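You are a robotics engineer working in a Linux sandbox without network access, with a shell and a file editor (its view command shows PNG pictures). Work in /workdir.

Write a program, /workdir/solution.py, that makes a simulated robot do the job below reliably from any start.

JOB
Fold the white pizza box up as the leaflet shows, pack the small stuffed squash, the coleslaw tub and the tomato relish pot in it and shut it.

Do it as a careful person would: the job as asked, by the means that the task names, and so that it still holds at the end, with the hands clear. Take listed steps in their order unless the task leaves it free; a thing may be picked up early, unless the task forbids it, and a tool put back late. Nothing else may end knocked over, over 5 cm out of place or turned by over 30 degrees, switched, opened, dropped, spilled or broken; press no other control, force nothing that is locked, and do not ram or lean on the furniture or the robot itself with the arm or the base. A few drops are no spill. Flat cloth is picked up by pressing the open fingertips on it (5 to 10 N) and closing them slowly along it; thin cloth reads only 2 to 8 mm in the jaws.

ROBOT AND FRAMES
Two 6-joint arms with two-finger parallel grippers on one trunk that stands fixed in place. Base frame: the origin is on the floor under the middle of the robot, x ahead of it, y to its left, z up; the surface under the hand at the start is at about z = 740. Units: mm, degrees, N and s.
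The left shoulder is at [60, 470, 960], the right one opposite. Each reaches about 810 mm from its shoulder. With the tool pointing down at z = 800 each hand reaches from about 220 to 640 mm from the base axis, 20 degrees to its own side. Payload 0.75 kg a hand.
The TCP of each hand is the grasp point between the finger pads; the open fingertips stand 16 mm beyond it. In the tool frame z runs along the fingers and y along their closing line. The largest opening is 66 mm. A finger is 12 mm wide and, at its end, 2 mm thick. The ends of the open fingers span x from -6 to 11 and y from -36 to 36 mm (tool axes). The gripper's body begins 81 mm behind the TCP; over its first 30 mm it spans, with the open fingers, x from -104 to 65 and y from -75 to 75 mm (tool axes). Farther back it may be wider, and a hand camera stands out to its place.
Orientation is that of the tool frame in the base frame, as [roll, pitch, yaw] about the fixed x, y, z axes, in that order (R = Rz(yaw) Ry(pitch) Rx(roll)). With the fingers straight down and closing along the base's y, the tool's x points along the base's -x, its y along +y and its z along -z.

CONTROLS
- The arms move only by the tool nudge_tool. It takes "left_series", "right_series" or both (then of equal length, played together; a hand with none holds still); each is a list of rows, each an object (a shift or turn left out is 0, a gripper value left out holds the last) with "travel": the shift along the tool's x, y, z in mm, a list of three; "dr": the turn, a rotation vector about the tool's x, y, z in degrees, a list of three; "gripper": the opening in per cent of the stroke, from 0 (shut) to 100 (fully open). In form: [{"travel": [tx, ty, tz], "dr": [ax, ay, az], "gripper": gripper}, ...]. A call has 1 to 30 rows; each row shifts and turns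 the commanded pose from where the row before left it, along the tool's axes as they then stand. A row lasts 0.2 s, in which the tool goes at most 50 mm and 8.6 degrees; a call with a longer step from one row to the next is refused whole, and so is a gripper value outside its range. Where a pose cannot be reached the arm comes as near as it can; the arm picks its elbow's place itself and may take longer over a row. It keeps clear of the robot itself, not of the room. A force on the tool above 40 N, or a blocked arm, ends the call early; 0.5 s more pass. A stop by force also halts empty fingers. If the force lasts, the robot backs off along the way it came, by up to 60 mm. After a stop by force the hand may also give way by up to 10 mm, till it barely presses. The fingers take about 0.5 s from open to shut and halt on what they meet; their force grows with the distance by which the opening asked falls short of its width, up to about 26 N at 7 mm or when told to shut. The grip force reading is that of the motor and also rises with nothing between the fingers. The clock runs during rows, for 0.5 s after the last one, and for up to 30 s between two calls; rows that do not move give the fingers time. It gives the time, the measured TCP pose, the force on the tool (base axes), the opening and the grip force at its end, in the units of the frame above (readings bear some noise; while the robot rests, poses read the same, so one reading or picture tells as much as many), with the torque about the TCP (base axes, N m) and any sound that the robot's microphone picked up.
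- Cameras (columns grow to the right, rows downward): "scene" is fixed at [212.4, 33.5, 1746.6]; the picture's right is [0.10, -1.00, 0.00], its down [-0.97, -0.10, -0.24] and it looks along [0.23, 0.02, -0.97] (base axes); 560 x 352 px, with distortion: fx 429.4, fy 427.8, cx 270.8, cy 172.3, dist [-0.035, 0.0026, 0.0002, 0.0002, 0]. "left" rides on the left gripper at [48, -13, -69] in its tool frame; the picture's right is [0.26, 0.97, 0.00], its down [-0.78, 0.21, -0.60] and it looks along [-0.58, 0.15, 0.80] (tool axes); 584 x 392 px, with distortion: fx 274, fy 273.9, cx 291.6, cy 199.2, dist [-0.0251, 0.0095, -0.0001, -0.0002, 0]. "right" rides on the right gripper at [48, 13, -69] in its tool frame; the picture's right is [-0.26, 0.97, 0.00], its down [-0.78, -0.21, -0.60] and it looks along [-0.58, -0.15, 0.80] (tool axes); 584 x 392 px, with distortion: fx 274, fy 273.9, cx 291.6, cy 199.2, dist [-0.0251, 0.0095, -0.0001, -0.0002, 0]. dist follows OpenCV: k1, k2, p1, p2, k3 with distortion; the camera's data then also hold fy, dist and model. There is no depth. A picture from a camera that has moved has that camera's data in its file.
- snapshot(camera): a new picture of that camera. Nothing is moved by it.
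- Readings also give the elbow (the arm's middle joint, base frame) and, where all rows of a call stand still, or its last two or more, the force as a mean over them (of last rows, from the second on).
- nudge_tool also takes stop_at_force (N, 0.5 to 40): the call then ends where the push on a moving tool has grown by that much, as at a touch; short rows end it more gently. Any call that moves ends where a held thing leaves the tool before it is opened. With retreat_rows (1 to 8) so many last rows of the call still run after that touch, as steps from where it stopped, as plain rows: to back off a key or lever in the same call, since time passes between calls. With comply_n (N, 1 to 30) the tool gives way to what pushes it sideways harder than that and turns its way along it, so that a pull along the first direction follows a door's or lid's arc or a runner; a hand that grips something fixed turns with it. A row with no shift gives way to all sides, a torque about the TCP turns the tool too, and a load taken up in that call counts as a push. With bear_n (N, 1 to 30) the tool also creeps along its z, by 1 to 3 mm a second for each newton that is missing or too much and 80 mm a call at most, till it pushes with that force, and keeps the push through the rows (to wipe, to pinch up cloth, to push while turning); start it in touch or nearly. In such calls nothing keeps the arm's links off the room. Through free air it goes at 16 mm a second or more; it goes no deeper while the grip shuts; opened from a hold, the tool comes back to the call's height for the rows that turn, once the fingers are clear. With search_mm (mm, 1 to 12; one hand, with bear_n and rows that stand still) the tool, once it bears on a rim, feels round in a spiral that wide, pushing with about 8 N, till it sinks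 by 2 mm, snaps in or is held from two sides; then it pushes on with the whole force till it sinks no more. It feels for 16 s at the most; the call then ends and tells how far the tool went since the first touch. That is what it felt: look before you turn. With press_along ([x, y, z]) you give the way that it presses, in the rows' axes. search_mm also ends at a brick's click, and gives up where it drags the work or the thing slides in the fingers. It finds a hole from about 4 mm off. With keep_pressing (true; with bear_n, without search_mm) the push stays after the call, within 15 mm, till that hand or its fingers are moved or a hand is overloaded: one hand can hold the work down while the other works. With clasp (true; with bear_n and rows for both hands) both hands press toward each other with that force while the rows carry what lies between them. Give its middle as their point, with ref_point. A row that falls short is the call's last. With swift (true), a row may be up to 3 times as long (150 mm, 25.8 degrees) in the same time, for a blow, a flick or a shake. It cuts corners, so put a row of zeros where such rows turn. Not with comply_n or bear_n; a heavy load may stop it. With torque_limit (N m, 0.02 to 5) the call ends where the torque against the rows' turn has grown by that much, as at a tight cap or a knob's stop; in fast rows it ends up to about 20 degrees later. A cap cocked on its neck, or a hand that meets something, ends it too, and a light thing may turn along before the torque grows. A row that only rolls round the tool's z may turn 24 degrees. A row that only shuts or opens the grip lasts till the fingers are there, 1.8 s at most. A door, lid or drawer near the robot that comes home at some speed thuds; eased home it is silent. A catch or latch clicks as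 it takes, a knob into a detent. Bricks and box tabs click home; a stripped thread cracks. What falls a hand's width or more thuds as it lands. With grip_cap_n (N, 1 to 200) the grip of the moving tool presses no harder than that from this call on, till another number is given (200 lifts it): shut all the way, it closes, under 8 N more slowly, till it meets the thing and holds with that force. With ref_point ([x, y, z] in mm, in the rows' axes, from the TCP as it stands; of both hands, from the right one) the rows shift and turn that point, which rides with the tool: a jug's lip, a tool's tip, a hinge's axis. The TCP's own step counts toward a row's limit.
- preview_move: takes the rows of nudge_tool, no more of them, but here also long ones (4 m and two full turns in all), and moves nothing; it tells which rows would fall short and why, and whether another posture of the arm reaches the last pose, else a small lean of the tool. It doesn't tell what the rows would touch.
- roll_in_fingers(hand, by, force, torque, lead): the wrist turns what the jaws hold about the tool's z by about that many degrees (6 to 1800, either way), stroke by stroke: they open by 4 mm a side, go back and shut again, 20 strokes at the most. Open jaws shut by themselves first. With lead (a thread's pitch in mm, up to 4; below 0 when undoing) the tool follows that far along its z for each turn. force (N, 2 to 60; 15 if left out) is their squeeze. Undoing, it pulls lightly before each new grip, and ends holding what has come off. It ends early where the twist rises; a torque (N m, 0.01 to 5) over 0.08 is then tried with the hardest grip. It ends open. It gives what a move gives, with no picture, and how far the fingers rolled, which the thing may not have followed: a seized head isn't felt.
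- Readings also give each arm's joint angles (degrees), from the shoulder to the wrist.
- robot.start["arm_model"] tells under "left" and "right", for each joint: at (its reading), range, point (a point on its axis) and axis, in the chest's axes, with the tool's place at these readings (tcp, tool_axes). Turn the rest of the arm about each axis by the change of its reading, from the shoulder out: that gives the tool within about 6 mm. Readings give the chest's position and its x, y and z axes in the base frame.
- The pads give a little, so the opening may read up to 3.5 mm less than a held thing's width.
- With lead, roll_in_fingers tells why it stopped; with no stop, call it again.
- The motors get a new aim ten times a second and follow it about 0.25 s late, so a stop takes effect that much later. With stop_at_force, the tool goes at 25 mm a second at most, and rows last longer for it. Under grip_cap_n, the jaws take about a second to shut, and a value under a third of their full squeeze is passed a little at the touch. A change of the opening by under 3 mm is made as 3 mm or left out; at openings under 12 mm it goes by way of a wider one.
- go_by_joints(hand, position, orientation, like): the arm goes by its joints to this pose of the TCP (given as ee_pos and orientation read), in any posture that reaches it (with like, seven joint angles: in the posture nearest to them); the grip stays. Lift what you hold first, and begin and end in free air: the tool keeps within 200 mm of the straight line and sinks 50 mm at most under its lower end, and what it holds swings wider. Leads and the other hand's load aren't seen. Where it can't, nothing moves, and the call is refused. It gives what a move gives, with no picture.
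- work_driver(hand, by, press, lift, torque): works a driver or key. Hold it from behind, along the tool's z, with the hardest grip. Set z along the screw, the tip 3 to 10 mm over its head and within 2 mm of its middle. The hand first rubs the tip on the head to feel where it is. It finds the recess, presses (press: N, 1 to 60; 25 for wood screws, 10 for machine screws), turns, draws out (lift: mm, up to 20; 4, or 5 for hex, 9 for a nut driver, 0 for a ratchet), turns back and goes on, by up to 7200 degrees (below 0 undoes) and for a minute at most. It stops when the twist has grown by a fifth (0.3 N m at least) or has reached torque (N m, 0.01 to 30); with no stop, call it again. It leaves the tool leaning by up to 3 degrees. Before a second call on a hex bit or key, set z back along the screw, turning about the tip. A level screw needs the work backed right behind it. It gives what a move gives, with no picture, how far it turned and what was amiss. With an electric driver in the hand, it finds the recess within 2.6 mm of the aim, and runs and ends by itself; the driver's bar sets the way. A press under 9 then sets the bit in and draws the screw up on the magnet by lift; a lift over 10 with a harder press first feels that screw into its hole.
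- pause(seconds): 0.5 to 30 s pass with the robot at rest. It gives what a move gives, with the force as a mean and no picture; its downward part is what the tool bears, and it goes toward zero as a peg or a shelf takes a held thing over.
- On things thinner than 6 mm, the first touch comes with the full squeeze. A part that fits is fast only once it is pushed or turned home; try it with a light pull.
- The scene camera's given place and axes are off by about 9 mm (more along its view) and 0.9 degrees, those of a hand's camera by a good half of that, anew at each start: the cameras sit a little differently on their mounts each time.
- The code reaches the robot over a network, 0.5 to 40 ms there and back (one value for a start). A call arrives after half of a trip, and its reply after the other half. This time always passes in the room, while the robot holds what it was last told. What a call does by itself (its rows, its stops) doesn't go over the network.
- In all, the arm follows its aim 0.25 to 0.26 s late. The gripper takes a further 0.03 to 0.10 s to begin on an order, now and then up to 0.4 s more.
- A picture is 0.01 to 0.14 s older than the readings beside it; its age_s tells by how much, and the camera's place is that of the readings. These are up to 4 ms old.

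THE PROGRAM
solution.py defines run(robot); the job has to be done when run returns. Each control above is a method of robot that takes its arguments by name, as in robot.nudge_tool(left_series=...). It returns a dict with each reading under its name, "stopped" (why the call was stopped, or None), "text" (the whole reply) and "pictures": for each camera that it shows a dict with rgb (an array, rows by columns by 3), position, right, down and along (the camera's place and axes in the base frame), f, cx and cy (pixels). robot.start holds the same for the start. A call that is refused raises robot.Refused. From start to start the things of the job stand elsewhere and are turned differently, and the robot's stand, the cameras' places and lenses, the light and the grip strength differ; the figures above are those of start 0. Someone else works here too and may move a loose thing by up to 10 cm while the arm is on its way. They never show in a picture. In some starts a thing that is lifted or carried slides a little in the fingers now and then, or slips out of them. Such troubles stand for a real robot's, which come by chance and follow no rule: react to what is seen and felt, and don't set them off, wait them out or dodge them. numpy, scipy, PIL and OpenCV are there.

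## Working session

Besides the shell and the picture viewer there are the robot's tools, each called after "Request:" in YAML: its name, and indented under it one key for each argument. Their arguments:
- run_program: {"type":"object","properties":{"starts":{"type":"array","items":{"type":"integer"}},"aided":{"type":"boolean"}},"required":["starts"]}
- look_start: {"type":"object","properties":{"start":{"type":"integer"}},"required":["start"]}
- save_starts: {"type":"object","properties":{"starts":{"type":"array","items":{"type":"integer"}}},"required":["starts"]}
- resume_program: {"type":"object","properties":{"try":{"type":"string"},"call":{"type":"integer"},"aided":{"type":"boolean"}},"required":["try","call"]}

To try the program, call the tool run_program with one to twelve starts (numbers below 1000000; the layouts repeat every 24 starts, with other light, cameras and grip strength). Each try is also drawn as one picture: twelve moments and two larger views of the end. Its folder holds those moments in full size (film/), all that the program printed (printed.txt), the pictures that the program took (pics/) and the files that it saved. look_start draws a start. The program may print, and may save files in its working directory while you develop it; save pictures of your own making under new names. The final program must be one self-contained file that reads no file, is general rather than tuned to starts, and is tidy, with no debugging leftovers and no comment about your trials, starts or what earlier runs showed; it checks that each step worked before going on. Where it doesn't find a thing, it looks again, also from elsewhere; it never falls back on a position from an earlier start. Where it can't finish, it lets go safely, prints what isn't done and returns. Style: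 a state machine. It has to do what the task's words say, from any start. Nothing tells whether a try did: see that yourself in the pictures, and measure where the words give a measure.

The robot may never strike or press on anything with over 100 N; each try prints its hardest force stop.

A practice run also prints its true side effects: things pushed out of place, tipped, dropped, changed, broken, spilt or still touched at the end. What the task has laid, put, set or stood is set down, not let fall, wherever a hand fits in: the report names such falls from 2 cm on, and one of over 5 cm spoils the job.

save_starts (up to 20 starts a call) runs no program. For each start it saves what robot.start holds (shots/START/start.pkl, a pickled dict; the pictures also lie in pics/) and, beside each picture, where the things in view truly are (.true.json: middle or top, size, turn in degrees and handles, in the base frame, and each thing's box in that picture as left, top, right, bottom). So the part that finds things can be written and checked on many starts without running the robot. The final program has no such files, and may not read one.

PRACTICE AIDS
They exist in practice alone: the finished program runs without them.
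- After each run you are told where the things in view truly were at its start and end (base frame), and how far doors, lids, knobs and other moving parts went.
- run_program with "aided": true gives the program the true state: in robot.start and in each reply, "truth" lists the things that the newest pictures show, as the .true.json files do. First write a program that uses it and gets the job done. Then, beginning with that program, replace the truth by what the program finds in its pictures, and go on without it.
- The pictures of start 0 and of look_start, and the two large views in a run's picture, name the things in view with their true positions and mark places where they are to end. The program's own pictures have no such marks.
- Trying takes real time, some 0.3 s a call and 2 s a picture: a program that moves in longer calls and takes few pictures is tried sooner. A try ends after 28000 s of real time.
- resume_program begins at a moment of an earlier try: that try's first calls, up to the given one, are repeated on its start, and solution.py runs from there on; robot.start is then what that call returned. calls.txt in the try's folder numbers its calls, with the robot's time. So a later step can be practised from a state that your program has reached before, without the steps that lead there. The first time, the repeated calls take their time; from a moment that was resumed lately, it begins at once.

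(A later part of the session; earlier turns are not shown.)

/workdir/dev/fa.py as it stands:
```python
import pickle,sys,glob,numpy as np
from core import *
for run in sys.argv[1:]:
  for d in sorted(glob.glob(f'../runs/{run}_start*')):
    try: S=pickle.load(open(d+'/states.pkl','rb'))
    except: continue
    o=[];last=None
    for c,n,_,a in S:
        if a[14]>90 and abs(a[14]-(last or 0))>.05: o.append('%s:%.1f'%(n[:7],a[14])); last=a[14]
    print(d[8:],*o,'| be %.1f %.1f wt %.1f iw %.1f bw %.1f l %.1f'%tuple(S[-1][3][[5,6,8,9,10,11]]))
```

Request:
run_program:
  starts: [190,214,172,196,176,200,181,185,174,238]
  aided: true

```text
start 190: the program ran to its end; ended at 1303 s after 758 calls; force stops 2, the hardest at 40 N; side effects: none; picture: runs/124_start190/film.png
truly, at the start (base frame, mm): white pizza box middle [311.0, -292.0, 741.0], turned 178.0 degrees; small stuffed squash middle [462.0, 81.0, 768.0], turned -65.0 degrees; white pizza box inside top [311.0, -293.0, 743.0], turned 178.0 degrees; coleslaw tub middle [353.0, 31.0, 769.0], turned -65.0 degrees; tomato relish pot middle [283.0, -1.0, 765.0], turned -65.0 degrees; white pizza box inner wall middle [318.0, -125.0, 741.0], turned to -0.0 degrees (shut 90.0, open 0.0); cherry cheese board middle [394.0, 50.0, 745.0], turned -65.0 degrees; white pizza box wall top middle [317.0, -152.0, 741.0], turned to -0.0 degrees (shut 90.0, open 0.0); white pizza box front wall middle [316.0, -180.0, 741.0], turned to -0.0 degrees (shut 90.0, open 0.0); white pizza box right front ear middle [190.0, -175.0, 741.0], turned to -0.0 degrees (shut 90.0, open 0.0); white pizza box back wall middle [307.0, -403.0, 741.0], turned to -0.0 degrees (shut 90.0, open 0.0); white pizza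 box left side middle [438.0, -296.0, 741.0], turned to 0.0 degrees (shut 90.0, open 0.0); white pizza box right side middle [185.0, -287.0, 741.0], turned to 0.0 degrees (shut 90.0, open 0.0); white pizza box left back ear middle [433.0, -407.0, 741.0], turned to 0.0 degrees (shut 90.0, open 0.0); white pizza box left front ear middle [442.0, -184.0, 741.0], turned to -0.0 degrees (shut 90.0, open 0.0); white pizza box right back ear middle [182.0, -398.0, 741.0], turned to 0.0 degrees (shut 90.0, open 0.0)
truly, at the end (base frame, mm): white pizza box middle [338.0, -198.0, 741.0], turned 106.0 degrees; small stuffed squash middle [312.0, -160.0, 761.0], turned 106.0 degrees; white pizza box inside top [336.0, -199.0, 743.0], turned 106.0 degrees; coleslaw tub middle [313.0, -249.0, 762.0], turned 112.0 degrees; tomato relish pot middle [377.0, -229.0, 758.0], turned 165.0 degrees; white pizza box left lid wing middle [363.0, -293.0, 769.0], turned to 88.0 degrees (shut 90.0, open 0.0); white pizza box left side middle [366.0, -295.0, 766.0], turned to 91.1 degrees (shut 90.0, open 0.0); white pizza box left back ear middle [278.0, -292.0, 765.0], turned to 89.6 degrees (shut 90.0, open 0.0); pizza box leaflet middle [622.0, -341.0, 873.0], turned -87.0 degrees; white pizza box lid middle [333.0, -200.0, 788.0], turned to 91.9 degrees (shut 90.0, open 0.0); white pizza box back wall middle [254.0, -223.0, 766.0], turned to 89.7 degrees (shut 90.0, open 0.0); checked napkin middle [503.0, -855.0, 760.0], its own corners [[595.0, -812.0, 741.0], [556.0, -904.0, 741.0], [517.0, -971.0, 756.0], [404.0, -733.0, 741.0]], 30% lying open; white pizza box wall top middle [418.0, -175.0, 791.0], turned to 86.6 degrees (shut 90.0, open 0.0); white pizza box lid flap middle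 [407.0, -178.0, 766.0], turned to 100.3 degrees (shut 90.0, open 0.0); white pizza box inner wall middle [414.0, -176.0, 767.0], turned to 92.6 degrees (shut 90.0, open 0.0)
truly, parts that move: white pizza box inner wall turns from 90 (shut) to 0 (open) degrees: -0 at the start, -2.4 to 103.6 on the way, 92.6 at the end; white pizza box wall top turns from 90 (shut) to 0 (open) degrees: -0 at the start, -0 to 134.8 on the way, 86.6 at the end; white pizza box front wall turns from 90 (shut) to 0 (open) degrees: -0 at the start, -0.2 to 90.5 on the way, 89.4 at the end; white pizza box right front ear turns from 90 (shut) to 0 (open) degrees: -0 at the start, -22.8 to 122.4 on the way, 89.6 at the end; white pizza box back wall turns from 90 (shut) to 0 (open) degrees: -0 at the start, -1.6 to 89.9 on the way, 89.7 at the end; white pizza box left side turns from 90 (shut) to 0 (open) degrees: 0 at the start, 0 to 148.1 on the way, 91.1 at the end; white pizza box right side turns from 90 (shut) to 0 (open) degrees: 0 at the start, 0 to 146.1 on the way, 91.1 at the end; white pizza box left back ear turns from 90 (shut) to 0 (open) degrees: 0 at the start, -28 to 168.8 on the way, 89.6 at the end

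start 214: the program ran to its end; ended at 1494 s after 886 calls; force stops 2, the hardest at 40 N; side effects: none; picture: runs/124_start214/film.png
truly, at the start (base frame, mm): white pizza box middle [312.0, -291.0, 741.0], turned 178.0 degrees; small stuffed squash middle [462.0, 81.0, 768.0], turned -65.0 degrees; white pizza box inside top [311.0, -293.0, 743.0], turned 178.0 degrees; coleslaw tub middle [353.0, 31.0, 769.0], turned -65.0 degrees; tomato relish pot middle [283.0, -1.0, 765.0], turned -65.0 degrees; pizza box leaflet middle [615.0, -340.0, 873.0], turned -87.0 degrees; white pizza box left back ear middle [433.0, -407.0, 741.0], turned to 0.0 degrees (shut 90.0, open 0.0); white pizza box left side middle [438.0, -296.0, 741.0], turned to 0.0 degrees (shut 90.0, open 0.0); white pizza box back wall middle [308.0, -403.0, 741.0], turned to -0.0 degrees (shut 90.0, open 0.0); white pizza box left lid wing middle [420.0, -516.0, 741.0], turned to 0.0 degrees (shut 90.0, open 0.0); white pizza box left front ear middle [442.0, -184.0, 741.0], turned to -0.0 degrees (shut 90.0, open 0.0); white pizza box lid middle [304.0, -509.0, 741.0], turned to 0.0 degrees (shut 90.0, open 0.0); white pizza box front wall middle [316.0, -180.0, 741.0], turned to -0.0 degrees (shut 90.0, open 0.0); cherry cheese board middle [394.0, 50.0, 745.0], turned -65.0 degrees; white pizza box wall top middle [317.0, -152.0, 741.0], turned to -0.0 degrees (shut 90.0, open 0.0); white pizza box right back ear middle [182.0, -398.0, 741.0], turned to 0.0 degrees (shut 90.0, open 0.0)
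truly, at the end (base frame, mm): white pizza box middle [336.0, -209.0, 741.0], turned 109.0 degrees; small stuffed squash middle [317.0, -169.0, 761.0], turned 108.0 degrees; white pizza box inside top [335.0, -210.0, 743.0], turned 109.0 degrees; coleslaw tub middle [371.0, -241.0, 762.0], turned 108.0 degrees; tomato relish pot middle [309.0, -256.0, 758.0], turned 102.0 degrees; white pizza box left lid wing middle [366.0, -302.0, 771.0], turned to 88.1 degrees (shut 90.0, open 0.0); white pizza box left side middle [369.0, -305.0, 766.0], turned to 91.2 degrees (shut 90.0, open 0.0); white pizza box left back ear middle [281.0, -305.0, 765.0], turned to 91.2 degrees (shut 90.0, open 0.0); pizza box leaflet middle [624.0, -341.0, 873.0], turned -88.0 degrees; white pizza box lid middle [332.0, -211.0, 790.0], turned to 90.0 degrees (shut 90.0, open 0.0); white pizza box back wall middle [254.0, -237.0, 766.0], turned to 90.3 degrees (shut 90.0, open 0.0); white pizza box wall top middle [415.0, -183.0, 790.0], turned to 92.5 degrees (shut 90.0, open 0.0); checked napkin middle [503.0, -854.0, 760.0], its own corners [[595.0, -812.0, 741.0], [556.0, -904.0, 741.0], [517.0, -971.0, 756.0], [402.0, -733.0, 741.0]], 31% lying open; white pizza box lid flap middle [405.0, -186.0, 770.0], turned to 100.3 degrees (shut 90.0, open 0.0); white pizza box inner wall middle [412.0, -184.0, 766.0], turned to 86.6 degrees (shut 90.0, open 0.0); white pizza box front wall middle [419.0, -182.0, 766.0], turned to 89.4 degrees (shut 90.0, open 0.0)
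truly, parts that move: white pizza box left back ear turns from 90 (shut) to 0 (open) degrees: 0 at the start, -30 to 169.2 on the way, 91.2 at the end; white pizza box left side turns from 90 (shut) to 0 (open) degrees: 0 at the start, 0 to 148.7 on the way, 91.2 at the end; white pizza box back wall turns from 90 (shut) to 0 (open) degrees: -0 at the start, -1.1 to 90.5 on the way, 90.3 at the end; white pizza box left lid wing turns from 90 (shut) to 0 (open) degrees: 0 at the start, 0 to 93.7 on the way, 88.1 at the end; white pizza box left front ear turns from 90 (shut) to 0 (open) degrees: -0 at the start, -29.5 to 118.6 on the way, 89.6 at the end; white pizza box lid turns from 90 (shut) to 0 (open) degrees: 0 at the start, -1.1 to 90 on the way, 90 at the end; white pizza box front wall turns from 90 (shut) to 0 (open) degrees: -0 at the start, -0.4 to 90.5 on the way, 89.4 at the end; white pizza box wall top turns from 90 (shut) to 0 (open) degrees: -0 at the start, -0.1 to 137.9 on the way, 92.5 at the end

start 172: the program ran to its end; ended at 1067 s after 626 calls; force stops 0; side effects: none; picture: runs/124_start172/film.png
truly, at the start (base frame, mm): white pizza box middle [427.0, -85.0, 741.0], turned 163.0 degrees; small stuffed squash middle [495.0, 248.0, 768.0], turned -71.0 degrees; white pizza box inside top [426.0, -87.0, 743.0], turned 163.0 degrees; coleslaw tub middle [381.0, 209.0, 769.0], turned -71.0 degrees; tomato relish pot middle [308.0, 185.0, 765.0], turned -71.0 degrees; white pizza box back wall middle [394.0, -191.0, 741.0], turned to -0.0 degrees (shut 90.0, open 0.0); white pizza box right back ear middle [274.0, -153.0, 741.0], turned to 0.0 degrees (shut 90.0, open 0.0); white pizza box right side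 middle [307.0, -47.0, 741.0], turned to 0.0 degrees (shut 90.0, open 0.0); white pizza box left back ear middle [514.0, -228.0, 741.0], turned to 0.0 degrees (shut 90.0, open 0.0); white pizza box lid middle [362.0, -292.0, 741.0], turned to 0.0 degrees (shut 90.0, open 0.0); white pizza box left side middle [547.0, -123.0, 741.0], turned to 0.0 degrees (shut 90.0, open 0.0); white pizza box front wall middle [460.0, 21.0, 741.0], turned to -0.0 degrees (shut 90.0, open 0.0); white pizza box right lid wing middle [250.0, -261.0, 741.0], turned to 0.0 degrees (shut 90.0, open 0.0); cherry cheese board middle [424.0, 224.0, 745.0], turned -71.0 degrees; white pizza box wall top middle [469.0, 48.0, 741.0], turned to -0.0 degrees (shut 90.0, open 0.0); white pizza box left lid wing middle [472.0, -330.0, 741.0], turned to 0.0 degrees (shut 90.0, open 0.0)
truly, at the end (base frame, mm): white pizza box middle [378.0, -138.0, 741.0], turned 124.0 degrees; small stuffed squash middle [344.0, -108.0, 761.0], turned 124.0 degrees; white pizza box inside top [376.0, -139.0, 743.0], turned 124.0 degrees; coleslaw tub middle [419.0, -159.0, 762.0], turned 122.0 degrees; tomato relish pot middle [368.0, -197.0, 758.0], turned 133.0 degrees; checked napkin middle [553.0, -705.0, 760.0], its own corners [[645.0, -662.0, 741.0], [606.0, -754.0, 741.0], [567.0, -821.0, 756.0], [454.0, -583.0, 741.0]], 30% lying open; white pizza box left back ear middle [352.0, -244.0, 765.0], turned to 96.1 degrees (shut 90.0, open 0.0); white pizza box left side middle [434.0, -222.0, 766.0], turned to 91.1 degrees (shut 90.0, open 0.0); cherry cheese board middle [424.0, 224.0, 745.0], turned -71.0 degrees; white pizza box back wall middle [305.0, -186.0, 766.0], turned to 89.1 degrees (shut 90.0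, open 0.0)
truly, parts that move: white pizza box back wall turns from 90 (shut) to 0 (open) degrees: -0 at the start, -1.6 to 90.7 on the way, 89.1 at the end; white pizza box right back ear turns from 90 (shut) to 0 (open) degrees: 0 at the start, -21.8 to 169.3 on the way, 96.2 at the end; white pizza box right side turns from 90 (shut) to 0 (open) degrees: 0 at the start, 0 to 145.6 on the way, 90.1 at the end; white pizza box left back ear turns from 90 (shut) to 0 (open) degrees: 0 at the start, -25.9 to 168.7 on the way, 96.1 at the end; white pizza box lid turns from 90 (shut) to 0 (open) degrees: 0 at the start, -0.6 to 91.7 on the way, 91.7 at the end; white pizza box left side turns from 90 (shut) to 0 (open) degrees: 0 at the start, 0 to 147.1 on the way, 91.1 at the end; white pizza box front wall turns from 90 (shut) to 0 (open) degrees: -0 at the start, -0.2 to 90.5 on the way, 89.4 at the end; white pizza box right lid wing turns from 90 (shut) to 0 (open) degrees: 0 at the start, 0 to 93.1 on the way, 87.9 at the end

start 196: the program ran to its end; ended at 1065 s after 643 calls; force stops 1, the hardest at 40 N; side effects: none; picture: runs/124_start196/film.png
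truly, at the start (base frame, mm): white pizza box middle [427.0, -85.0, 741.0], turned 163.0 degrees; small stuffed squash middle [495.0, 248.0, 768.0], turned -71.0 degrees; white pizza box inside top [427.0, -87.0, 743.0], turned 163.0 degrees; coleslaw tub middle [381.0, 209.0, 769.0], turned -71.0 degrees; tomato relish pot middle [308.0, 185.0, 765.0], turned -71.0 degrees; cherry cheese board middle [424.0, 224.0, 745.0], turned -71.0 degrees; white pizza box right front ear middle [340.0, 60.0, 741.0], turned to -0.0 degrees (shut 90.0, open 0.0); white pizza box inner wall middle [477.0, 74.0, 741.0], turned to -0.0 degrees (shut 90.0, open 0.0); white pizza box right side middle [307.0, -47.0, 741.0], turned to 0.0 degrees (shut 90.0, open 0.0); white pizza box right back ear middle [274.0, -153.0, 741.0], turned to 0.0 degrees (shut 90.0, open 0.0); white pizza box wall top middle [469.0, 48.0, 741.0], turned to -0.0 degrees (shut 90.0, open 0.0); white pizza box back wall middle [394.0, -191.0, 741.0], turned to -0.0 degrees (shut 90.0, open 0.0); white pizza box front wall middle [460.0, 21.0, 741.0], turned to -0.0 degrees (shut 90.0, open 0.0); white pizza box right lid wing middle [251.0, -261.0, 741.0], turned to 0.0 degrees (shut 90.0, open 0.0); white pizza box lid middle [362.0, -292.0, 741.0], turned to 0.0 degrees (shut 90.0, open 0.0); white pizza box left side middle [547.0, -123.0, 741.0], turned to 0.0 degrees (shut 90.0, open 0.0)
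truly, at the end (base frame, mm): white pizza box middle [381.0, -132.0, 741.0], turned 126.0 degrees; small stuffed squash middle [352.0, -98.0, 761.0], turned 124.0 degrees; white pizza box inside top [380.0, -133.0, 743.0], turned 126.0 degrees; coleslaw tub middle [431.0, -149.0, 762.0], turned 129.0 degrees; tomato relish pot middle [376.0, -189.0, 758.0], turned 158.0 degrees; checked napkin middle [553.0, -704.0, 760.0], its own corners [[645.0, -662.0, 741.0], [606.0, -754.0, 741.0], [567.0, -821.0, 756.0], [454.0, -583.0, 741.0]], 30% lying open; white pizza box left back ear middle [360.0, -239.0, 765.0], turned to 95.7 degrees (shut 90.0, open 0.0); cherry cheese board middle [424.0, 224.0, 745.0], turned -71.0 degrees; white pizza box left side middle [441.0, -214.0, 766.0], turned to 91.1 degrees (shut 90.0, open 0.0); white pizza box back wall middle [311.0, -183.0, 766.0], turned to 90.4 degrees (shut 90.0, open 0.0)
truly, parts that move: white pizza box right front ear turns from 90 (shut) to 0 (open) degrees: -0 at the start, -18.9 to 122.4 on the way, 89.6 at the end; white pizza box inner wall turns from 90 (shut) to 0 (open) degrees: -0 at the start, -3.3 to 104.3 on the way, 94.1 at the end; white pizza box right side turns from 90 (shut) to 0 (open) degrees: 0 at the start, 0 to 144.6 on the way, 90.1 at the end; white pizza box right back ear turns from 90 (shut) to 0 (open) degrees: 0 at the start, -19.2 to 168.5 on the way, 96.2 at the end; white pizza box wall top turns from 90 (shut) to 0 (open) degrees: -0 at the start, -0.1 to 147.9 on the way, 85 at the end; white pizza box back wall turns from 90 (shut) to 0 (open) degrees: -0 at the start, -0.6 to 90.7 on the way, 90.4 at the end; white pizza box front wall turns from 90 (shut) to 0 (open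) degrees: -0 at the start, -0.2 to 90.5 on the way, 89.4 at the end; white pizza box right lid wing turns from 90 (shut) to 0 (open) degrees: 0 at the start, 0 to 92.7 on the way, 87.9 at the end

start 176: the program ran to its end; ended at 1332 s after 833 calls; force stops 6, the hardest at 40 N; side effects: none; picture: runs/124_start176/film.png
truly, at the start (base frame, mm): white pizza box middle [327.0, -151.0, 741.0], turned -150.0 degrees; small stuffed squash middle [446.0, 137.0, 768.0], turned -95.0 degrees; white pizza box inside top [328.0, -153.0, 743.0], turned -150.0 degrees; coleslaw tub middle [326.0, 146.0, 769.0], turned -95.0 degrees; tomato relish pot middle [249.0, 152.0, 765.0], turned -95.0 degrees; white pizza box front wall middle [271.0, -55.0, 741.0], turned to -0.0 degrees (shut 90.0, open 0.0); white pizza box left side middle [436.0, -88.0, 741.0], turned to 0.0 degrees (shut 90.0, open 0.0); white pizza box wall top middle [257.0, -31.0, 741.0], turned to -0.0 degrees (shut 90.0, open 0.0); cherry cheese board middle [371.0, 143.0, 745.0], turned -95.0 degrees; white pizza box left front ear middle [379.0, 9.0, 741.0], turned to -0.0 degrees (shut 90.0, open 0.0); white pizza box inner wall middle [243.0, -7.0, 741.0], turned to -0.0 degrees (shut 90.0, open 0.0); white pizza box back wall middle [383.0, -247.0, 741.0], turned to -0.0 degrees (shut 90.0, open 0.0); white pizza box right side middle [218.0, -215.0, 741.0], turned to 0.0 degrees (shut 90.0, open 0.0); white pizza box left back ear middle [492.0, -184.0, 741.0], turned to 0.0 degrees (shut 90.0, open 0.0); white pizza box right back ear middle [274.0, -310.0, 741.0], turned to 0.0 degrees (shut 90.0, open 0.0); white pizza box lid middle [436.0, -339.0, 741.0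], turned to 0.0 degrees (shut 90.0, open 0.0)
truly, at the end (base frame, mm): white pizza box middle [358.0, -139.0, 741.0], turned 121.0 degrees; small stuffed squash middle [327.0, -104.0, 761.0], turned 122.0 degrees; white pizza box inside top [357.0, -140.0, 743.0], turned 121.0 degrees; coleslaw tub middle [348.0, -194.0, 762.0], turned 29.0 degrees; tomato relish pot middle [410.0, -159.0, 758.0], turned -124.0 degrees; white pizza box left back ear middle [327.0, -243.0, 765.0], turned to 95.7 degrees (shut 90.0, open 0.0); checked napkin middle [503.0, -804.0, 760.0], its own corners [[595.0, -762.0, 741.0], [556.0, -854.0, 741.0], [517.0, -921.0, 756.0], [404.0, -683.0, 741.0]], 30% lying open; white pizza box left lid wing middle [406.0, -224.0, 769.0], turned to 88.0 degrees (shut 90.0, open 0.0); white pizza box left side middle [410.0, -226.0, 766.0], turned to 91.0 degrees (shut 90.0, open 0.0); white pizza box back wall middle [284.0, -183.0, 766.0], turned to 90.1 degrees (shut 90.0, open 0.0)
truly, parts that move: white pizza box front wall turns from 90 (shut) to 0 (open) degrees: -0 at the start, -0.2 to 90.6 on the way, 89.4 at the end; white pizza box left side turns from 90 (shut) to 0 (open) degrees: 0 at the start, 0 to 147.1 on the way, 91 at the end; white pizza box wall top turns from 90 (shut) to 0 (open) degrees: -0 at the start, -0.2 to 136.4 on the way, 89.7 at the end; white pizza box left front ear turns from 90 (shut) to 0 (open) degrees: -0 at the start, -25.8 to 121.3 on the way, 89.6 at the end; white pizza box inner wall turns from 90 (shut) to 0 (open) degrees: -0 at the start, -2.3 to 99 on the way, 89.5 at the end; white pizza box back wall turns from 90 (shut) to 0 (open) degrees: -0 at the start, -1.4 to 91.4 on the way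, 90.1 at the end; white pizza box right side turns from 90 (shut) to 0 (open) degrees: 0 at the start, 0 to 145.1 on the way, 91 at the end; white pizza box left back ear turns from 90 (shut) to 0 (open) degrees: 0 at the start, -26.2 to 168 on the way, 95.7 at the end

start 200: the program ran to its end; ended at 1268 s after 736 calls; force stops 0; side effects: none; picture: runs/124_start200/film.png
truly, at the start (base frame, mm): white pizza box middle [327.0, -151.0, 741.0], turned -150.0 degrees; small stuffed squash middle [446.0, 137.0, 768.0], turned -95.0 degrees; white pizza box inside top [328.0, -153.0, 743.0], turned -150.0 degrees; coleslaw tub middle [326.0, 146.0, 769.0], turned -95.0 degrees; tomato relish pot middle [249.0, 152.0, 765.0], turned -95.0 degrees; white pizza box back wall middle [383.0, -248.0, 741.0], turned to -0.0 degrees (shut 90.0, open 0.0); white pizza box left back ear middle [492.0, -184.0, 741.0], turned to 0.0 degrees (shut 90.0, open 0.0); white pizza box left side middle [436.0, -88.0, 741.0], turned to 0.0 degrees (shut 90.0, open 0.0); white pizza box right back ear middle [274.0, -310.0, 741.0], turned to 0.0 degrees (shut 90.0, open 0.0); white pizza box right side middle [218.0, -215.0, 741.0], turned to 0.0 degrees (shut 90.0, open 0.0); white pizza box lid middle [436.0, -339.0, 741.0], turned to 0.0 degrees (shut 90.0, open 0.0); white pizza box front wall middle [271.0, -55.0, 741.0], turned to -0.0 degrees (shut 90.0, open 0.0); cherry cheese board middle [371.0, 143.0, 745.0], turned -95.0 degrees; white pizza box left lid wing middle [538.0, -284.0, 741.0], turned to 0.0 degrees (shut 90.0, open 0.0); white pizza box wall top middle [257.0, -31.0, 741.0], turned to -0.0 degrees (shut 90.0, open 0.0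); white pizza box left front ear middle [379.0, 9.0, 741.0], turned to -0.0 degrees (shut 90.0, open 0.0)
truly, at the end (base frame, mm): white pizza box middle [376.0, -157.0, 741.0], turned 107.0 degrees; small stuffed squash middle [357.0, -117.0, 761.0], turned 108.0 degrees; white pizza box inside top [374.0, -158.0, 743.0], turned 107.0 degrees; coleslaw tub middle [351.0, -205.0, 762.0], turned 16.0 degrees; tomato relish pot middle [426.0, -186.0, 758.0], turned -123.0 degrees; white pizza box left back ear middle [321.0, -251.0, 765.0], turned to 95.3 degrees (shut 90.0, open 0.0); white pizza box left side middle [406.0, -253.0, 766.0], turned to 91.2 degrees (shut 90.0, open 0.0); checked napkin middle [503.0, -805.0, 760.0], its own corners [[595.0, -762.0, 741.0], [556.0, -854.0, 741.0], [517.0, -921.0, 756.0], [404.0, -683.0, 741.0]], 30% lying open; white pizza box back wall middle [294.0, -183.0, 766.0], turned to 90.5 degrees (shut 90.0, open 0.0); white pizza box lid middle [372.0, -158.0, 788.0], turned to 91.1 degrees (shut 90.0, open 0.0)
truly, parts that move: white pizza box back wall turns from 90 (shut) to 0 (open) degrees: -0 at the start, -0.8 to 91.4 on the way, 90.5 at the end; white pizza box left back ear turns from 90 (shut) to 0 (open) degrees: 0 at the start, -28.4 to 166.5 on the way, 95.3 at the end; white pizza box left side turns from 90 (shut) to 0 (open) degrees: 0 at the start, 0 to 148.3 on the way, 91.2 at the end; white pizza box right back ear turns from 90 (shut) to 0 (open) degrees: 0 at the start, -26.9 to 169.3 on the way, 96.5 at the end; white pizza box right side turns from 90 (shut) to 0 (open) degrees: 0 at the start, 0 to 147.3 on the way, 91.2 at the end; white pizza box lid turns from 90 (shut) to 0 (open) degrees: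 0 at the start, -0.7 to 91.1 on the way, 91.1 at the end; white pizza box front wall turns from 90 (shut) to 0 (open) degrees: -0 at the start, -0.2 to 90.5 on the way, 89.4 at the end; white pizza box left lid wing turns from 90 (shut) to 0 (open) degrees: 0 at the start, 0 to 93.8 on the way, 88 at the end

start 181: the program ran to its end; ended at 1151 s after 703 calls; force stops 1, the hardest at 52 N; side effects: none; picture: runs/124_start181/film.png
truly, at the start (base frame, mm): white pizza box middle [411.0, -48.0, 741.0], turned -157.0 degrees; small stuffed squash middle [505.0, 229.0, 768.0], turned -86.0 degrees; white pizza box inside top [412.0, -50.0, 743.0], turned -157.0 degrees; coleslaw tub middle [385.0, 221.0, 769.0], turned -86.0 degrees; tomato relish pot middle [308.0, 216.0, 765.0], turned -86.0 degrees; white pizza box right side middle [295.0, -97.0, 741.0], turned to 0.0 degrees (shut 90.0, open 0.0); white pizza box right back ear middle [338.0, -199.0, 741.0], turned to 0.0 degrees (shut 90.0, open 0.0); white pizza box back wall middle [454.0, -151.0, 741.0], turned to -0.0 degrees (shut 90.0, open 0.0); white pizza box right front ear middle [252.0, 6.0, 741.0], turned to -0.0 degrees (shut 90.0, open 0.0); white pizza box front wall middle [368.0, 54.0, 741.0], turned to -0.0 degrees (shut 90.0, open 0.0); cherry cheese board middle [430.0, 224.0, 745.0], turned -86.0 degrees; white pizza box wall top middle [357.0, 80.0, 741.0], turned to -0.0 degrees (shut 90.0, open 0.0); white pizza box inner wall middle [347.0, 105.0, 741.0], turned to -0.0 degrees (shut 90.0, open 0.0); white pizza box left side middle [528.0, 0.0, 741.0], turned to 0.0 degrees (shut 90.0, open 0.0); white pizza box right lid wing middle [390.0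, -297.0, 741.0], turned to 0.0 degrees (shut 90.0, open 0.0); white pizza box lid middle [495.0, -249.0, 741.0], turned to 0.0 degrees (shut 90.0, open 0.0)
truly, at the end (base frame, mm): white pizza box middle [412.0, -139.0, 741.0], turned 122.0 degrees; small stuffed squash middle [382.0, -101.0, 761.0], turned 123.0 degrees; white pizza box inside top [411.0, -140.0, 743.0], turned 122.0 degrees; coleslaw tub middle [453.0, -159.0, 762.0], turned 88.0 degrees; tomato relish pot middle [399.0, -194.0, 758.0], turned 155.0 degrees; checked napkin middle [553.0, -705.0, 760.0], its own corners [[645.0, -662.0, 741.0], [606.0, -754.0, 741.0], [567.0, -821.0, 756.0], [454.0, -583.0, 741.0]], 30% lying open; white pizza box left back ear middle [382.0, -244.0, 765.0], turned to 95.5 degrees (shut 90.0, open 0.0); white pizza box left lid wing middle [461.0, -224.0, 769.0], turned to 88.0 degrees (shut 90.0, open 0.0); white pizza box left side middle [465.0, -225.0, 766.0], turned to 91.1 degrees (shut 90.0, open 0.0); cherry cheese board middle [430.0, 224.0, 745.0], turned -86.0 degrees; white pizza box back wall middle [338.0, -185.0, 766.0], turned to 90.0 degrees (shut 90.0, open 0.0)
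truly, parts that move: white pizza box right side turns from 90 (shut) to 0 (open) degrees: 0 at the start, 0 to 144.9 on the way, 89.5 at the end; white pizza box right back ear turns from 90 (shut) to 0 (open) degrees: 0 at the start, -20.2 to 171.6 on the way, 97.1 at the end; white pizza box back wall turns from 90 (shut) to 0 (open) degrees: -0 at the start, -0.5 to 90.7 on the way, 90 at the end; white pizza box right front ear turns from 90 (shut) to 0 (open) degrees: -0 at the start, -19.9 to 124.7 on the way, 89.6 at the end; white pizza box front wall turns from 90 (shut) to 0 (open) degrees: -0 at the start, -0.2 to 90.5 on the way, 89.5 at the end; white pizza box wall top turns from 90 (shut) to 0 (open) degrees: -0 at the start, -0 to 143.6 on the way, 82.5 at the end; white pizza box inner wall turns from 90 (shut) to 0 (open) degrees: -0 at the start, -2.6 to 103.6 on the way, 96.6 at the end; white pizza box left side turns from 90 (shut) to 0 (open) degrees: 0 at the start, 0 to 146 on the way, 91.1 at the end

start 185: the program ran to its end; ended at 1116 s after 684 calls; force stops 0; side effects: none; picture: runs/124_start185/film.png
truly, at the start (base frame, mm): white pizza box middle [366.0, -7.0, 741.0], turned -167.0 degrees; small stuffed squash middle [273.0, 270.0, 768.0], turned 94.0 degrees; white pizza box inside top [367.0, -9.0, 743.0], turned -167.0 degrees; coleslaw tub middle [393.0, 278.0, 769.0], turned 94.0 degrees; tomato relish pot middle [470.0, 282.0, 765.0], turned 94.0 degrees; white pizza box front wall middle [341.0, 101.0, 741.0], turned to -0.0 degrees (shut 90.0, open 0.0); white pizza box right side middle [244.0, -36.0, 741.0], turned to 0.0 degrees (shut 90.0, open 0.0); white pizza box back wall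 middle [392.0, -115.0, 741.0], turned to -0.0 degrees (shut 90.0, open 0.0); white pizza box wall top middle [334.0, 129.0, 741.0], turned to -0.0 degrees (shut 90.0, open 0.0); white pizza box left side middle [489.0, 22.0, 741.0], turned to 0.0 degrees (shut 90.0, open 0.0); white pizza box right front ear middle [218.0, 74.0, 741.0], turned to -0.0 degrees (shut 90.0, open 0.0); white pizza box inner wall middle [328.0, 155.0, 741.0], turned to -0.0 degrees (shut 90.0, open 0.0); white pizza box right back ear middle [269.0, -144.0, 741.0], turned to 0.0 degrees (shut 90.0, open 0.0); white pizza box left front ear middle [463.0, 131.0, 741.0], turned to -0.0 degrees (shut 90.0, open 0.0); white pizza box left back ear middle [514.0, -86.0, 741.0], turned to 0.0 degrees (shut 90.0, open 0.0); cherry cheese board middle [348.0, 275.0, 745.0], turned 94.0 degrees
truly, at the end (base frame, mm): white pizza box middle [396.0, -135.0, 741.0], turned 116.0 degrees; small stuffed squash middle [371.0, -95.0, 761.0], turned 116.0 degrees; white pizza box inside top [395.0, -136.0, 743.0], turned 116.0 degrees; coleslaw tub middle [442.0, -160.0, 762.0], turned -125.0 degrees; tomato relish pot middle [380.0, -183.0, 758.0], turned -20.0 degrees; checked napkin middle [503.0, -704.0, 760.0], its own corners [[595.0, -662.0, 741.0], [556.0, -754.0, 741.0], [517.0, -821.0, 756.0], [404.0, -583.0, 741.0]], 30% lying open; white pizza box left back ear middle [357.0, -236.0, 765.0], turned to 96.2 degrees (shut 90.0, open 0.0); cherry cheese board middle [348.0, 275.0, 745.0], turned 94.0 degrees; white pizza box left side middle [441.0, -226.0, 766.0], turned to 91.2 degrees (shut 90.0, open 0.0); white pizza box back wall middle [319.0, -173.0, 766.0], turned to 90.0 degrees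 (shut 90.0, open 0.0)
truly, parts that move: white pizza box front wall turns from 90 (shut) to 0 (open) degrees: -0 at the start, -0.2 to 90.4 on the way, 89.4 at the end; white pizza box right side turns from 90 (shut) to 0 (open) degrees: 0 at the start, 0 to 146.6 on the way, 90.7 at the end; white pizza box back wall turns from 90 (shut) to 0 (open) degrees: -0 at the start, -0.9 to 90.7 on the way, 90 at the end; white pizza box wall top turns from 90 (shut) to 0 (open) degrees: -0 at the start, -0 to 135.2 on the way, 86.6 at the end; white pizza box left side turns from 90 (shut) to 0 (open) degrees: 0 at the start, 0 to 145.7 on the way, 91.2 at the end; white pizza box right front ear turns from 90 (shut) to 0 (open) degrees: -0 at the start, -24.2 to 126.7 on the way, 89.6 at the end; white pizza box inner wall turns from 90 (shut) to 0 (open) degrees: -0 at the start, -2.2 to 109.9 on the way, 92.6 at the end; white pizza box right back ear turns from 90 (shut) to 0 (open) degrees: 0 at the start, -24.6 to 172 on the way, 98 at the end

start 174: the program ran to its end; ended at 1027 s after 632 calls; force stops 0; side effects: none; picture: runs/124_start174/film.png
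truly, at the start (base frame, mm): white pizza box middle [410.0, -210.0, 741.0], turned -177.0 degrees; small stuffed squash middle [480.0, 126.0, 768.0], turned -86.0 degrees; white pizza box inside top [410.0, -212.0, 743.0], turned -177.0 degrees; coleslaw tub middle [361.0, 117.0, 769.0], turned -86.0 degrees; tomato relish pot middle [284.0, 111.0, 765.0], turned -86.0 degrees; white pizza box right side middle [284.0, -217.0, 741.0], turned to 0.0 degrees (shut 90.0, open 0.0); white pizza box front wall middle [404.0, -99.0, 741.0], turned to -0.0 degrees (shut 90.0, open 0.0); cherry cheese board middle [406.0, 120.0, 745.0], turned -86.0 degrees; white pizza box right front ear middle [278.0, -105.0, 741.0], turned to -0.0 degrees (shut 90.0, open 0.0); white pizza box wall top middle [402.0, -71.0, 741.0], turned to -0.0 degrees (shut 90.0, open 0.0); white pizza box back wall middle [416.0, -321.0, 741.0], turned to -0.0 degrees (shut 90.0, open 0.0); white pizza box right back ear middle [290.0, -327.0, 741.0], turned to 0.0 degrees (shut 90.0, open 0.0); white pizza box inner wall middle [400.0, -44.0, 741.0], turned to -0.0 degrees (shut 90.0, open 0.0); white pizza box left side middle [536.0, -203.0, 741.0], turned to 0.0 degrees (shut 90.0, open 0.0); white pizza box left front ear middle [529.0, -91.0, 741.0], turned to -0.0 degrees (shut 90.0, open 0.0); white pizza box left back ear middle [542.0, -313.0, 741.0], turned to 0.0 degrees (shut 90.0, open 0.0)
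truly, at the end (base frame, mm): white pizza box middle [417.0, -118.0, 741.0], turned 123.0 degrees; small stuffed squash middle [383.0, -88.0, 761.0], turned 122.0 degrees; white pizza box inside top [416.0, -119.0, 743.0], turned 123.0 degrees; coleslaw tub middle [460.0, -140.0, 762.0], turned 64.0 degrees; tomato relish pot middle [402.0, -173.0, 758.0], turned 101.0 degrees; white pizza box left back ear middle [390.0, -223.0, 765.0], turned to 97.8 degrees (shut 90.0, open 0.0); checked napkin middle [553.0, -805.0, 760.0], its own corners [[645.0, -762.0, 741.0], [606.0, -854.0, 741.0], [567.0, -921.0, 756.0], [454.0, -683.0, 741.0]], 30% lying open; white pizza box left side middle [472.0, -203.0, 766.0], turned to 91.2 degrees (shut 90.0, open 0.0)
truly, parts that move: white pizza box right side turns from 90 (shut) to 0 (open) degrees: 0 at the start, 0 to 147.4 on the way, 91.2 at the end; white pizza box front wall turns from 90 (shut) to 0 (open) degrees: -0 at the start, -0.2 to 90.5 on the way, 89.4 at the end; white pizza box right front ear turns from 90 (shut) to 0 (open) degrees: -0 at the start, -26.7 to 125.7 on the way, 89.6 at the end; white pizza box wall top turns from 90 (shut) to 0 (open) degrees: -0 at the start, -0 to 146.3 on the way, 92.4 at the end; white pizza box back wall turns from 90 (shut) to 0 (open) degrees: -0 at the start, -0.6 to 90.7 on the way, 89.4 at the end; white pizza box right back ear turns from 90 (shut) to 0 (open) degrees: 0 at the start, -27 to 169.2 on the way, 96.2 at the end; white pizza box inner wall turns from 90 (shut) to 0 (open) degrees: -0 at the start, -2.6 to 101.4 on the way, 86.8 at the end; white pizza box left side turns from 90 (shut) to 0 (open) degrees: 0 at the start, 0 to 150 on the way,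 91.2 at the end

start 238: the program ran to its end; ended at 1383 s after 843 calls; force stops 2, the hardest at 40 N; side effects: none; picture: runs/124_start238/film.png
truly, at the start (base frame, mm): white pizza box middle [311.0, -292.0, 741.0], turned 178.0 degrees; small stuffed squash middle [462.0, 81.0, 768.0], turned -65.0 degrees; white pizza box inside top [311.0, -293.0, 743.0], turned 178.0 degrees; coleslaw tub middle [353.0, 31.0, 769.0], turned -65.0 degrees; tomato relish pot middle [283.0, -1.0, 765.0], turned -65.0 degrees; white pizza box left back ear middle [433.0, -407.0, 741.0], turned to 0.0 degrees (shut 90.0, open 0.0); cherry cheese board middle [394.0, 50.0, 745.0], turned -65.0 degrees; white pizza box back wall middle [307.0, -403.0, 741.0], turned to -0.0 degrees (shut 90.0, open 0.0); pizza box leaflet middle [615.0, -341.0, 873.0], turned -87.0 degrees; white pizza box left side middle [438.0, -296.0, 741.0], turned to 0.0 degrees (shut 90.0, open 0.0); white pizza box left lid wing middle [419.0, -516.0, 741.0], turned to 0.0 degrees (shut 90.0, open 0.0); white pizza box lid middle [304.0, -509.0, 741.0], turned to 0.0 degrees (shut 90.0, open 0.0); white pizza box inner wall middle [318.0, -125.0, 741.0], turned to -0.0 degrees (shut 90.0, open 0.0); white pizza box wall top middle [317.0, -152.0, 741.0], turned to -0.0 degrees (shut 90.0, open 0.0); white pizza box right back ear middle [182.0, -398.0, 741.0], turned to 0.0 degrees (shut 90.0, open 0.0); white pizza box left front ear middle [442.0, -184.0, 741.0], turned to -0.0 degrees (shut 90.0, open 0.0)
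truly, at the end (base frame, mm): white pizza box middle [343.0, -192.0, 741.0], turned 106.0 degrees; small stuffed squash middle [321.0, -154.0, 761.0], turned 105.0 degrees; white pizza box inside top [341.0, -192.0, 743.0], turned 106.0 degrees; coleslaw tub middle [376.0, -226.0, 762.0], turned 65.0 degrees; tomato relish pot middle [314.0, -243.0, 758.0], turned 59.0 degrees; white pizza box left lid wing middle [368.0, -286.0, 770.0], turned to 88.0 degrees (shut 90.0, open 0.0); white pizza box left side middle [371.0, -289.0, 766.0], turned to 91.0 degrees (shut 90.0, open 0.0); white pizza box left back ear middle [287.0, -285.0, 765.0], turned to 97.0 degrees (shut 90.0, open 0.0); pizza box leaflet middle [622.0, -342.0, 873.0], turned -88.0 degrees; white pizza box lid middle [338.0, -193.0, 789.0], turned to 91.0 degrees (shut 90.0, open 0.0); white pizza box back wall middle [260.0, -216.0, 766.0], turned to 89.7 degrees (shut 90.0, open 0.0); checked napkin middle [503.0, -855.0, 760.0], its own corners [[595.0, -812.0, 741.0], [556.0, -904.0, 741.0], [517.0, -971.0, 756.0], [403.0, -733.0, 741.0]], 31% lying open; white pizza box wall top middle [423.0, -168.0, 791.0], turned to 89.4 degrees (shut 90.0, open 0.0)
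truly, parts that move: white pizza box left back ear turns from 90 (shut) to 0 (open) degrees: 0 at the start, -26.7 to 169.8 on the way, 97 at the end; white pizza box back wall turns from 90 (shut) to 0 (open) degrees: -0 at the start, -0.5 to 90.7 on the way, 89.7 at the end; white pizza box left side turns from 90 (shut) to 0 (open) degrees: 0 at the start, 0 to 147.3 on the way, 91 at the end; white pizza box left lid wing turns from 90 (shut) to 0 (open) degrees: 0 at the start, 0 to 92.4 on the way, 88 at the end; white pizza box lid turns from 90 (shut) to 0 (open) degrees: 0 at the start, -0.5 to 91 on the way, 91 at the end; white pizza box inner wall turns from 90 (shut) to 0 (open) degrees: -0 at the start, -2.4 to 104.7 on the way, 89.8 at the end; white pizza box wall top turns from 90 (shut) to 0 (open) degrees: -0 at the start, -0 to 145.7 on the way, 89.4 at the end; white pizza box right back ear turns from 90 (shut) to 0 (open) degrees: 0 at the start, -27.5 to 166.9 on the way, 94.8 at the end
```

```bash
cd /workdir; cp sol_123.py solution.py; for k in 190 214 238 176 200 181; do echo "== $k"; grep "^PRINT\|STOP.* N " runs/124_start$k/out.txt | cut -c1-90 | uniq -c; done; cd dev; python3 fa.py 124 | sed 's/ .*|/ |/' | cut -c1-120; grep -h "^END" ../runs/124_*/out.txt | cut -c1-140
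```

```text
== 190
      3 PRINT survey: a move fell short
      2 PRINT raise sides: there is no room to work at the box
      1 PRINT raise sides: a move fell short
      1   STOP stopped in row 5 (right hand): the force on the tool passed its limit at 40 N (the 
      1   STOP stopped in row 18 (right hand): the force on the tool passed its limit at 40 N (the
      2 PRINT pack: the relish pot is not quite where it was
      1 PRINT The box is folded, packed and shut.
== 214
      3 PRINT survey: a move fell short
      2 PRINT raise sides: there is no room to work at the box
      1   STOP stopped in row 10 (right hand): the force on the tool passed its limit at 40 N (the
      1   STOP stopped in row 5 (right hand): the force on the tool passed its limit at 40 N (the 
      1 PRINT pack: the box was not where it had been
      1 PRINT pack: the relish pot is out of reach
      1 PRINT pack: the coleslaw tub is not where it was
      1 PRINT pack: some of the food is not to be seen
      1 PRINT The box is folded, packed and shut.
== 238
      3 PRINT survey: a move fell short
      1 PRINT raise sides: there is no room to work at the box
      1   STOP stopped in row 5 (right hand): the force on the tool passed its limit at 40 N (the 
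      2 PRINT raise sides: there is no room to work at the box
      1   STOP stopped in row 18 (right hand): the force on the tool passed its limit at 40 N (the
      1 PRINT The box is folded, packed and shut.
== 176
      1   STOP stopped in row 3 (right hand): the force on the tool passed its limit at 40 N (the 
      1   STOP stopped in row 12 (right hand): the force on the tool passed its limit at 40 N (the
      1 PRINT raise sides: the right arm does not reach there
      1   STOP stopped in row 5 (right hand): the force on the tool passed its limit at 40 N (the 
      1 PRINT raise sides: a move fell short
      1   STOP stopped in row 10 (right hand): the force on the tool passed its limit at 40 N (the
      1   STOP stopped in row 4 (right hand): the force on the tool passed its limit at 40 N (the 
      1 PRINT raise sides: the right arm does not reach there
      1   STOP stopped in row 18 (right hand): the force on the tool passed its limit at 40 N (the
      1 PRINT The box is folded, packed and shut.
== 200
      1 PRINT raise sides: the card did not come up
      1 PRINT The box is folded, packed and shut.
== 181
      1   STOP stopped in row 4 (right hand): the force on the tool passed its limit at 52 N (the 
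      1 PRINT set front: the right hand met something
      1 PRINT The box is folded, packed and shut.
124_start172 | be 96.2 96.1 wt 84.5 iw 94.6 bw 89.1 l 91.7
124_start174 | be 96.2 97.8 wt 92.4 iw 86.8 bw 89.4 l 93.2
124_start176 | be 95.7 95.7 wt 89.7 iw 89.5 bw 90.1 l 91.6
124_start181 | be 97.1 95.5 wt 82.5 iw 96.6 bw 90.0 l 91.5
124_start185 | be 98.0 96.2 wt 86.6 iw 92.6 bw 90.0 l 90.3
124_start190 | be 89.6 89.6 wt 86.6 iw 92.6 bw 89.7 l 91.9
124_start196 | be 96.2 95.7 wt 85.0 iw 94.1 bw 90.4 l 89.9
124_start200 | be 96.5 95.3 wt 90.3 iw 88.8 bw 90.5 l 91.1
124_start214 | be 90.8 91.2 wt 92.5 iw 86.6 bw 90.3 l 90.0
124_start238 | be 94.8 97.0 wt 89.4 iw 89.8 bw 89.7 l 91.0
END call 626 t 1067 cpu 49 ns=90 fs=91 nfe=90 ffe=90 nbe=96 fbe=96 fw=89 wt=84 iw=95 bw=89 l=92 nw=88 fwg=88 fl=100
END call 632 t 1027 cpu 52 ns=91 fs=91 nfe=90 ffe=90 nbe=96 fbe=98 fw=89 wt=92 iw=87 bw=89 l=93 nw=88 fwg=88 fl=100
END call 833 t 1332 cpu 64 ns=91 fs=91 nfe=90 ffe=90 nbe=96 fbe=96 fw=89 wt=90 iw=90 bw=90 l=92 nw=88 fwg=88 fl=100
END call 703 t 1151 cpu 58 ns=90 fs=91 nfe=90 ffe=90 nbe=97 fbe=96 fw=90 wt=82 iw=97 bw=90 l=92 nw=88 fwg=88 fl=100
END call 684 t 1116 cpu 56 ns=91 fs=91 nfe=90 ffe=90 nbe=98 fbe=96 fw=89 wt=87 iw=93 bw=90 l=90 nw=88 fwg=88 fl=100
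END call 758 t 1303 cpu 59 ns=91 fs=91 nfe=90 ffe=90 nbe=90 fbe=90 fw=89 wt=87 iw=93 bw=90 l=92 nw=88 fwg=88 fl=100
END call 643 t 1065 cpu 59 ns=90 fs=91 nfe=90 ffe=90 nbe=96 fbe=96 fw=89 wt=85 iw=94 bw=90 l=90 nw=88 fwg=88 fl=100
END call 736 t 1268 cpu 59 ns=91 fs=91 nfe=90 ffe=90 nbe=96 fbe=95 fw=89 wt=90 iw=89 bw=90 l=91 nw=88 fwg=88 fl=100
END call 886 t 1494 cpu 74 ns=91 fs=91 nfe=90 ffe=90 nbe=91 fbe=91 fw=89 wt=92 iw=87 bw=90 l=90 nw=88 fwg=88 fl=100
END call 843 t 1383 cpu 64 ns=91 fs=91 nfe=90 ffe=90 nbe=95 fbe=97 fw=89 wt=89 iw=90 bw=90 l=91 nw=88 fwg=88 fl=100
```

```bash
cd /workdir; python3 sum.py 124 214 176 | cut -c1-1900
```

```text
176  SURVEY|0  SIDES|18 >D361,-169,30 fs S40 14|40 fs 37|55 >D461,-403,29 >D356,-175,24 >D358,-167,24 >D462,-400,28 S40 fs!-514 "the right arm does not reach there"|93 >D357,-173,26 >D445,-402,31 >D358,-162,27 >D360,-168,29 ns!18 15|136 >D355,-162,30 >D425,-393,31 >D356,-160,28 S40 >D358,-175,25 ns!1 "a move fell short"|168 >D459,-409,29 S40 >D430,-393,30 >D356,-168,29 >D445,-405,30 ns!7 32|211 >D352,-169,28 >D362,-163,26 S40 >D355,-177,27 >D480,-400,27 fs!-524 ? "the right arm does not reach there"|249 ns!21 fs=52[est 37] 69 fs=52[est 37]|263 >S352,-166,-4 fs=52[est 37] fs 51[est 45] ? 75|286 fs 87|301 >S414,-269,-6 ns 86|324  EARS|324 Orb|335 >S357,-274,23 Orb|353 >S410,-136,2 Orb|372 >S393,-120,-6 Orb S40|390  ROLL|390 >S351,-181,14 wt 15|413 wt 15 28|430 wt 28 75 75|448  FRONT|448 fw 14|463 fw 27|478  FRONT|478 fw ? 48  FRONT|498 Loc Sh Sh <click, click> nfe=60[est 89]  EARS|530 Sec nfe=60[est 89]|540 Sec|550  FLAPS|550 fl 21|566 fl 67|581 fl 100|596 >S331,-337,43 nw 19|621 nw 47|636 fwg 21|653 fwg 53|669  LID|669 >S333,-137,2 Rai|719  PACK|719 re:.00(0,-0) co:.00(0,-2) sq:.73(-5,-5) Pac co:.18(1,-1)|734 >S350,-61,22 >S353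,-65,30 Pac re:.18(2,2)|767 Pac sq:.99(-2,1)|780  LID|782 >S352,-148,-61 Cla 31 31 78 78|824  LID|824 Pre 92  HANDS|832 "PRINT The box is folded, packed and shut" 
  END call 833 t 1332 cpu 64 ns=91 fs=91 nfe=90 ffe=90 nbe=96 fbe=96 fw=89 wt=90 iw=90 bw=90 l=92 nw=88 fwg=88 fl=100
214  SURVEY|0 "a move fell short"|15 "a move fell short"|30 "a move fell short"|45  SIDES|63 fs!13 17|80 fs!14 38|94 >D318,-242,-3 fs!13 74|116 fs!13 88|131 "there is no room to work at the box"|132 "there is no room to work at the box"|133 >S386,-397,-13 >D395,-215,-10 S40 ERR(-4.3,20.6,0.3) >D399,-211,-8 S40 >D403,-223,-5 ns!7 15|177 ns!9 35|191 ns!9 72|206 >S400,-218,-13 ns!13 88|230  EARS|230 >S366,-260,-13 >S306,-279,7 >S307,-398,7 Orb|263 Orb|273 >S367,-296,-13 >S382,-240,-2 Orb!15|299 >S376,-220,-11 Orb!12|317  ROLL|317 >S383,-247,-2 wt 15 15|343 wt 27 27|361 wt 42|376 wt 42 77 77|393  FRONT|393 fw 16|408 fw 16 23[est 28]|428  FRONT|428 fw 23[est 28] 49  FRONT|448 Loc ? Sh <click, click>  EARS|482 Sec|492 Sec|501  FLAPS|501 fl 5|516 fl 26|531 fl Sh 59|544 fl 100|558 >S316,-427,27 ? nw ? 19 19|587 nw 19[est 14] ? 49|603 >S345,-422,16 fwg ? 20|629 fwg ? 50|649  LID|649 >S299,-161,7 Rai ? bw=86[est 49]|700  PACK|700 re:.77(84,38) co:.46(-158,158) sq:.90(-9,-2) co:.27(-224,35) co:.34(19,153) co:.46(-143,136) co:.23(-214,23) co:.00(-4,4) >S315,-125,-3 wt=91[est 81] Pac!19 sq:.23(-7,4) wt=91[est 81] "the box was not where it had been"|736 >S328,-121,18 wt=91[est 81] Pac sq:.24(-6,5)|759 "the relish pot is out of reach"|760 re:.61(-82,188) co:.46(-159,158) re:.44(66,40) co:.28(-225,29) re:.45(170,180) co:.38(14,152) re:.41(-8,178) co:.45(-145,134) re:.00(-4,5) co:.23(-217,20) co:.00(-6,4) Pac!9 re:.10(-5,6) wt=91[est 81]|787 >S327,-157,17 wt=91[est 81] Pac co:.21(17,-122) "the coleslaw tub is not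 where it was"|799 co:.46(-158,159) co:.28(-224,32) co:.36(16,153) co:.46(-144,137) co:.22(-215,20) co:.30(-20,-194) co:.26(340,-580) "some of the food is not to be seen"|815 co:.56(0,2) co:.00(-5,7) Pac co:.25(-7,4) wt=91[est 81]|834 re:.63(-181,398) co:.45(-172,333)  LID|837 >S327,-199,-72 wt=91[est 81] Cla!16 wt=92[est 81] 32 wt=92[est 81] 32 wt=92[est 81] 82[est 93]|878  L
  END call 886 t 1494 cpu 74 ns=91 fs=91 nfe=90 ffe=90 nbe=91 fbe=91 fw=89 wt=92 iw=87 bw=90 l=90 nw=88 fwg=88 fl=100
```

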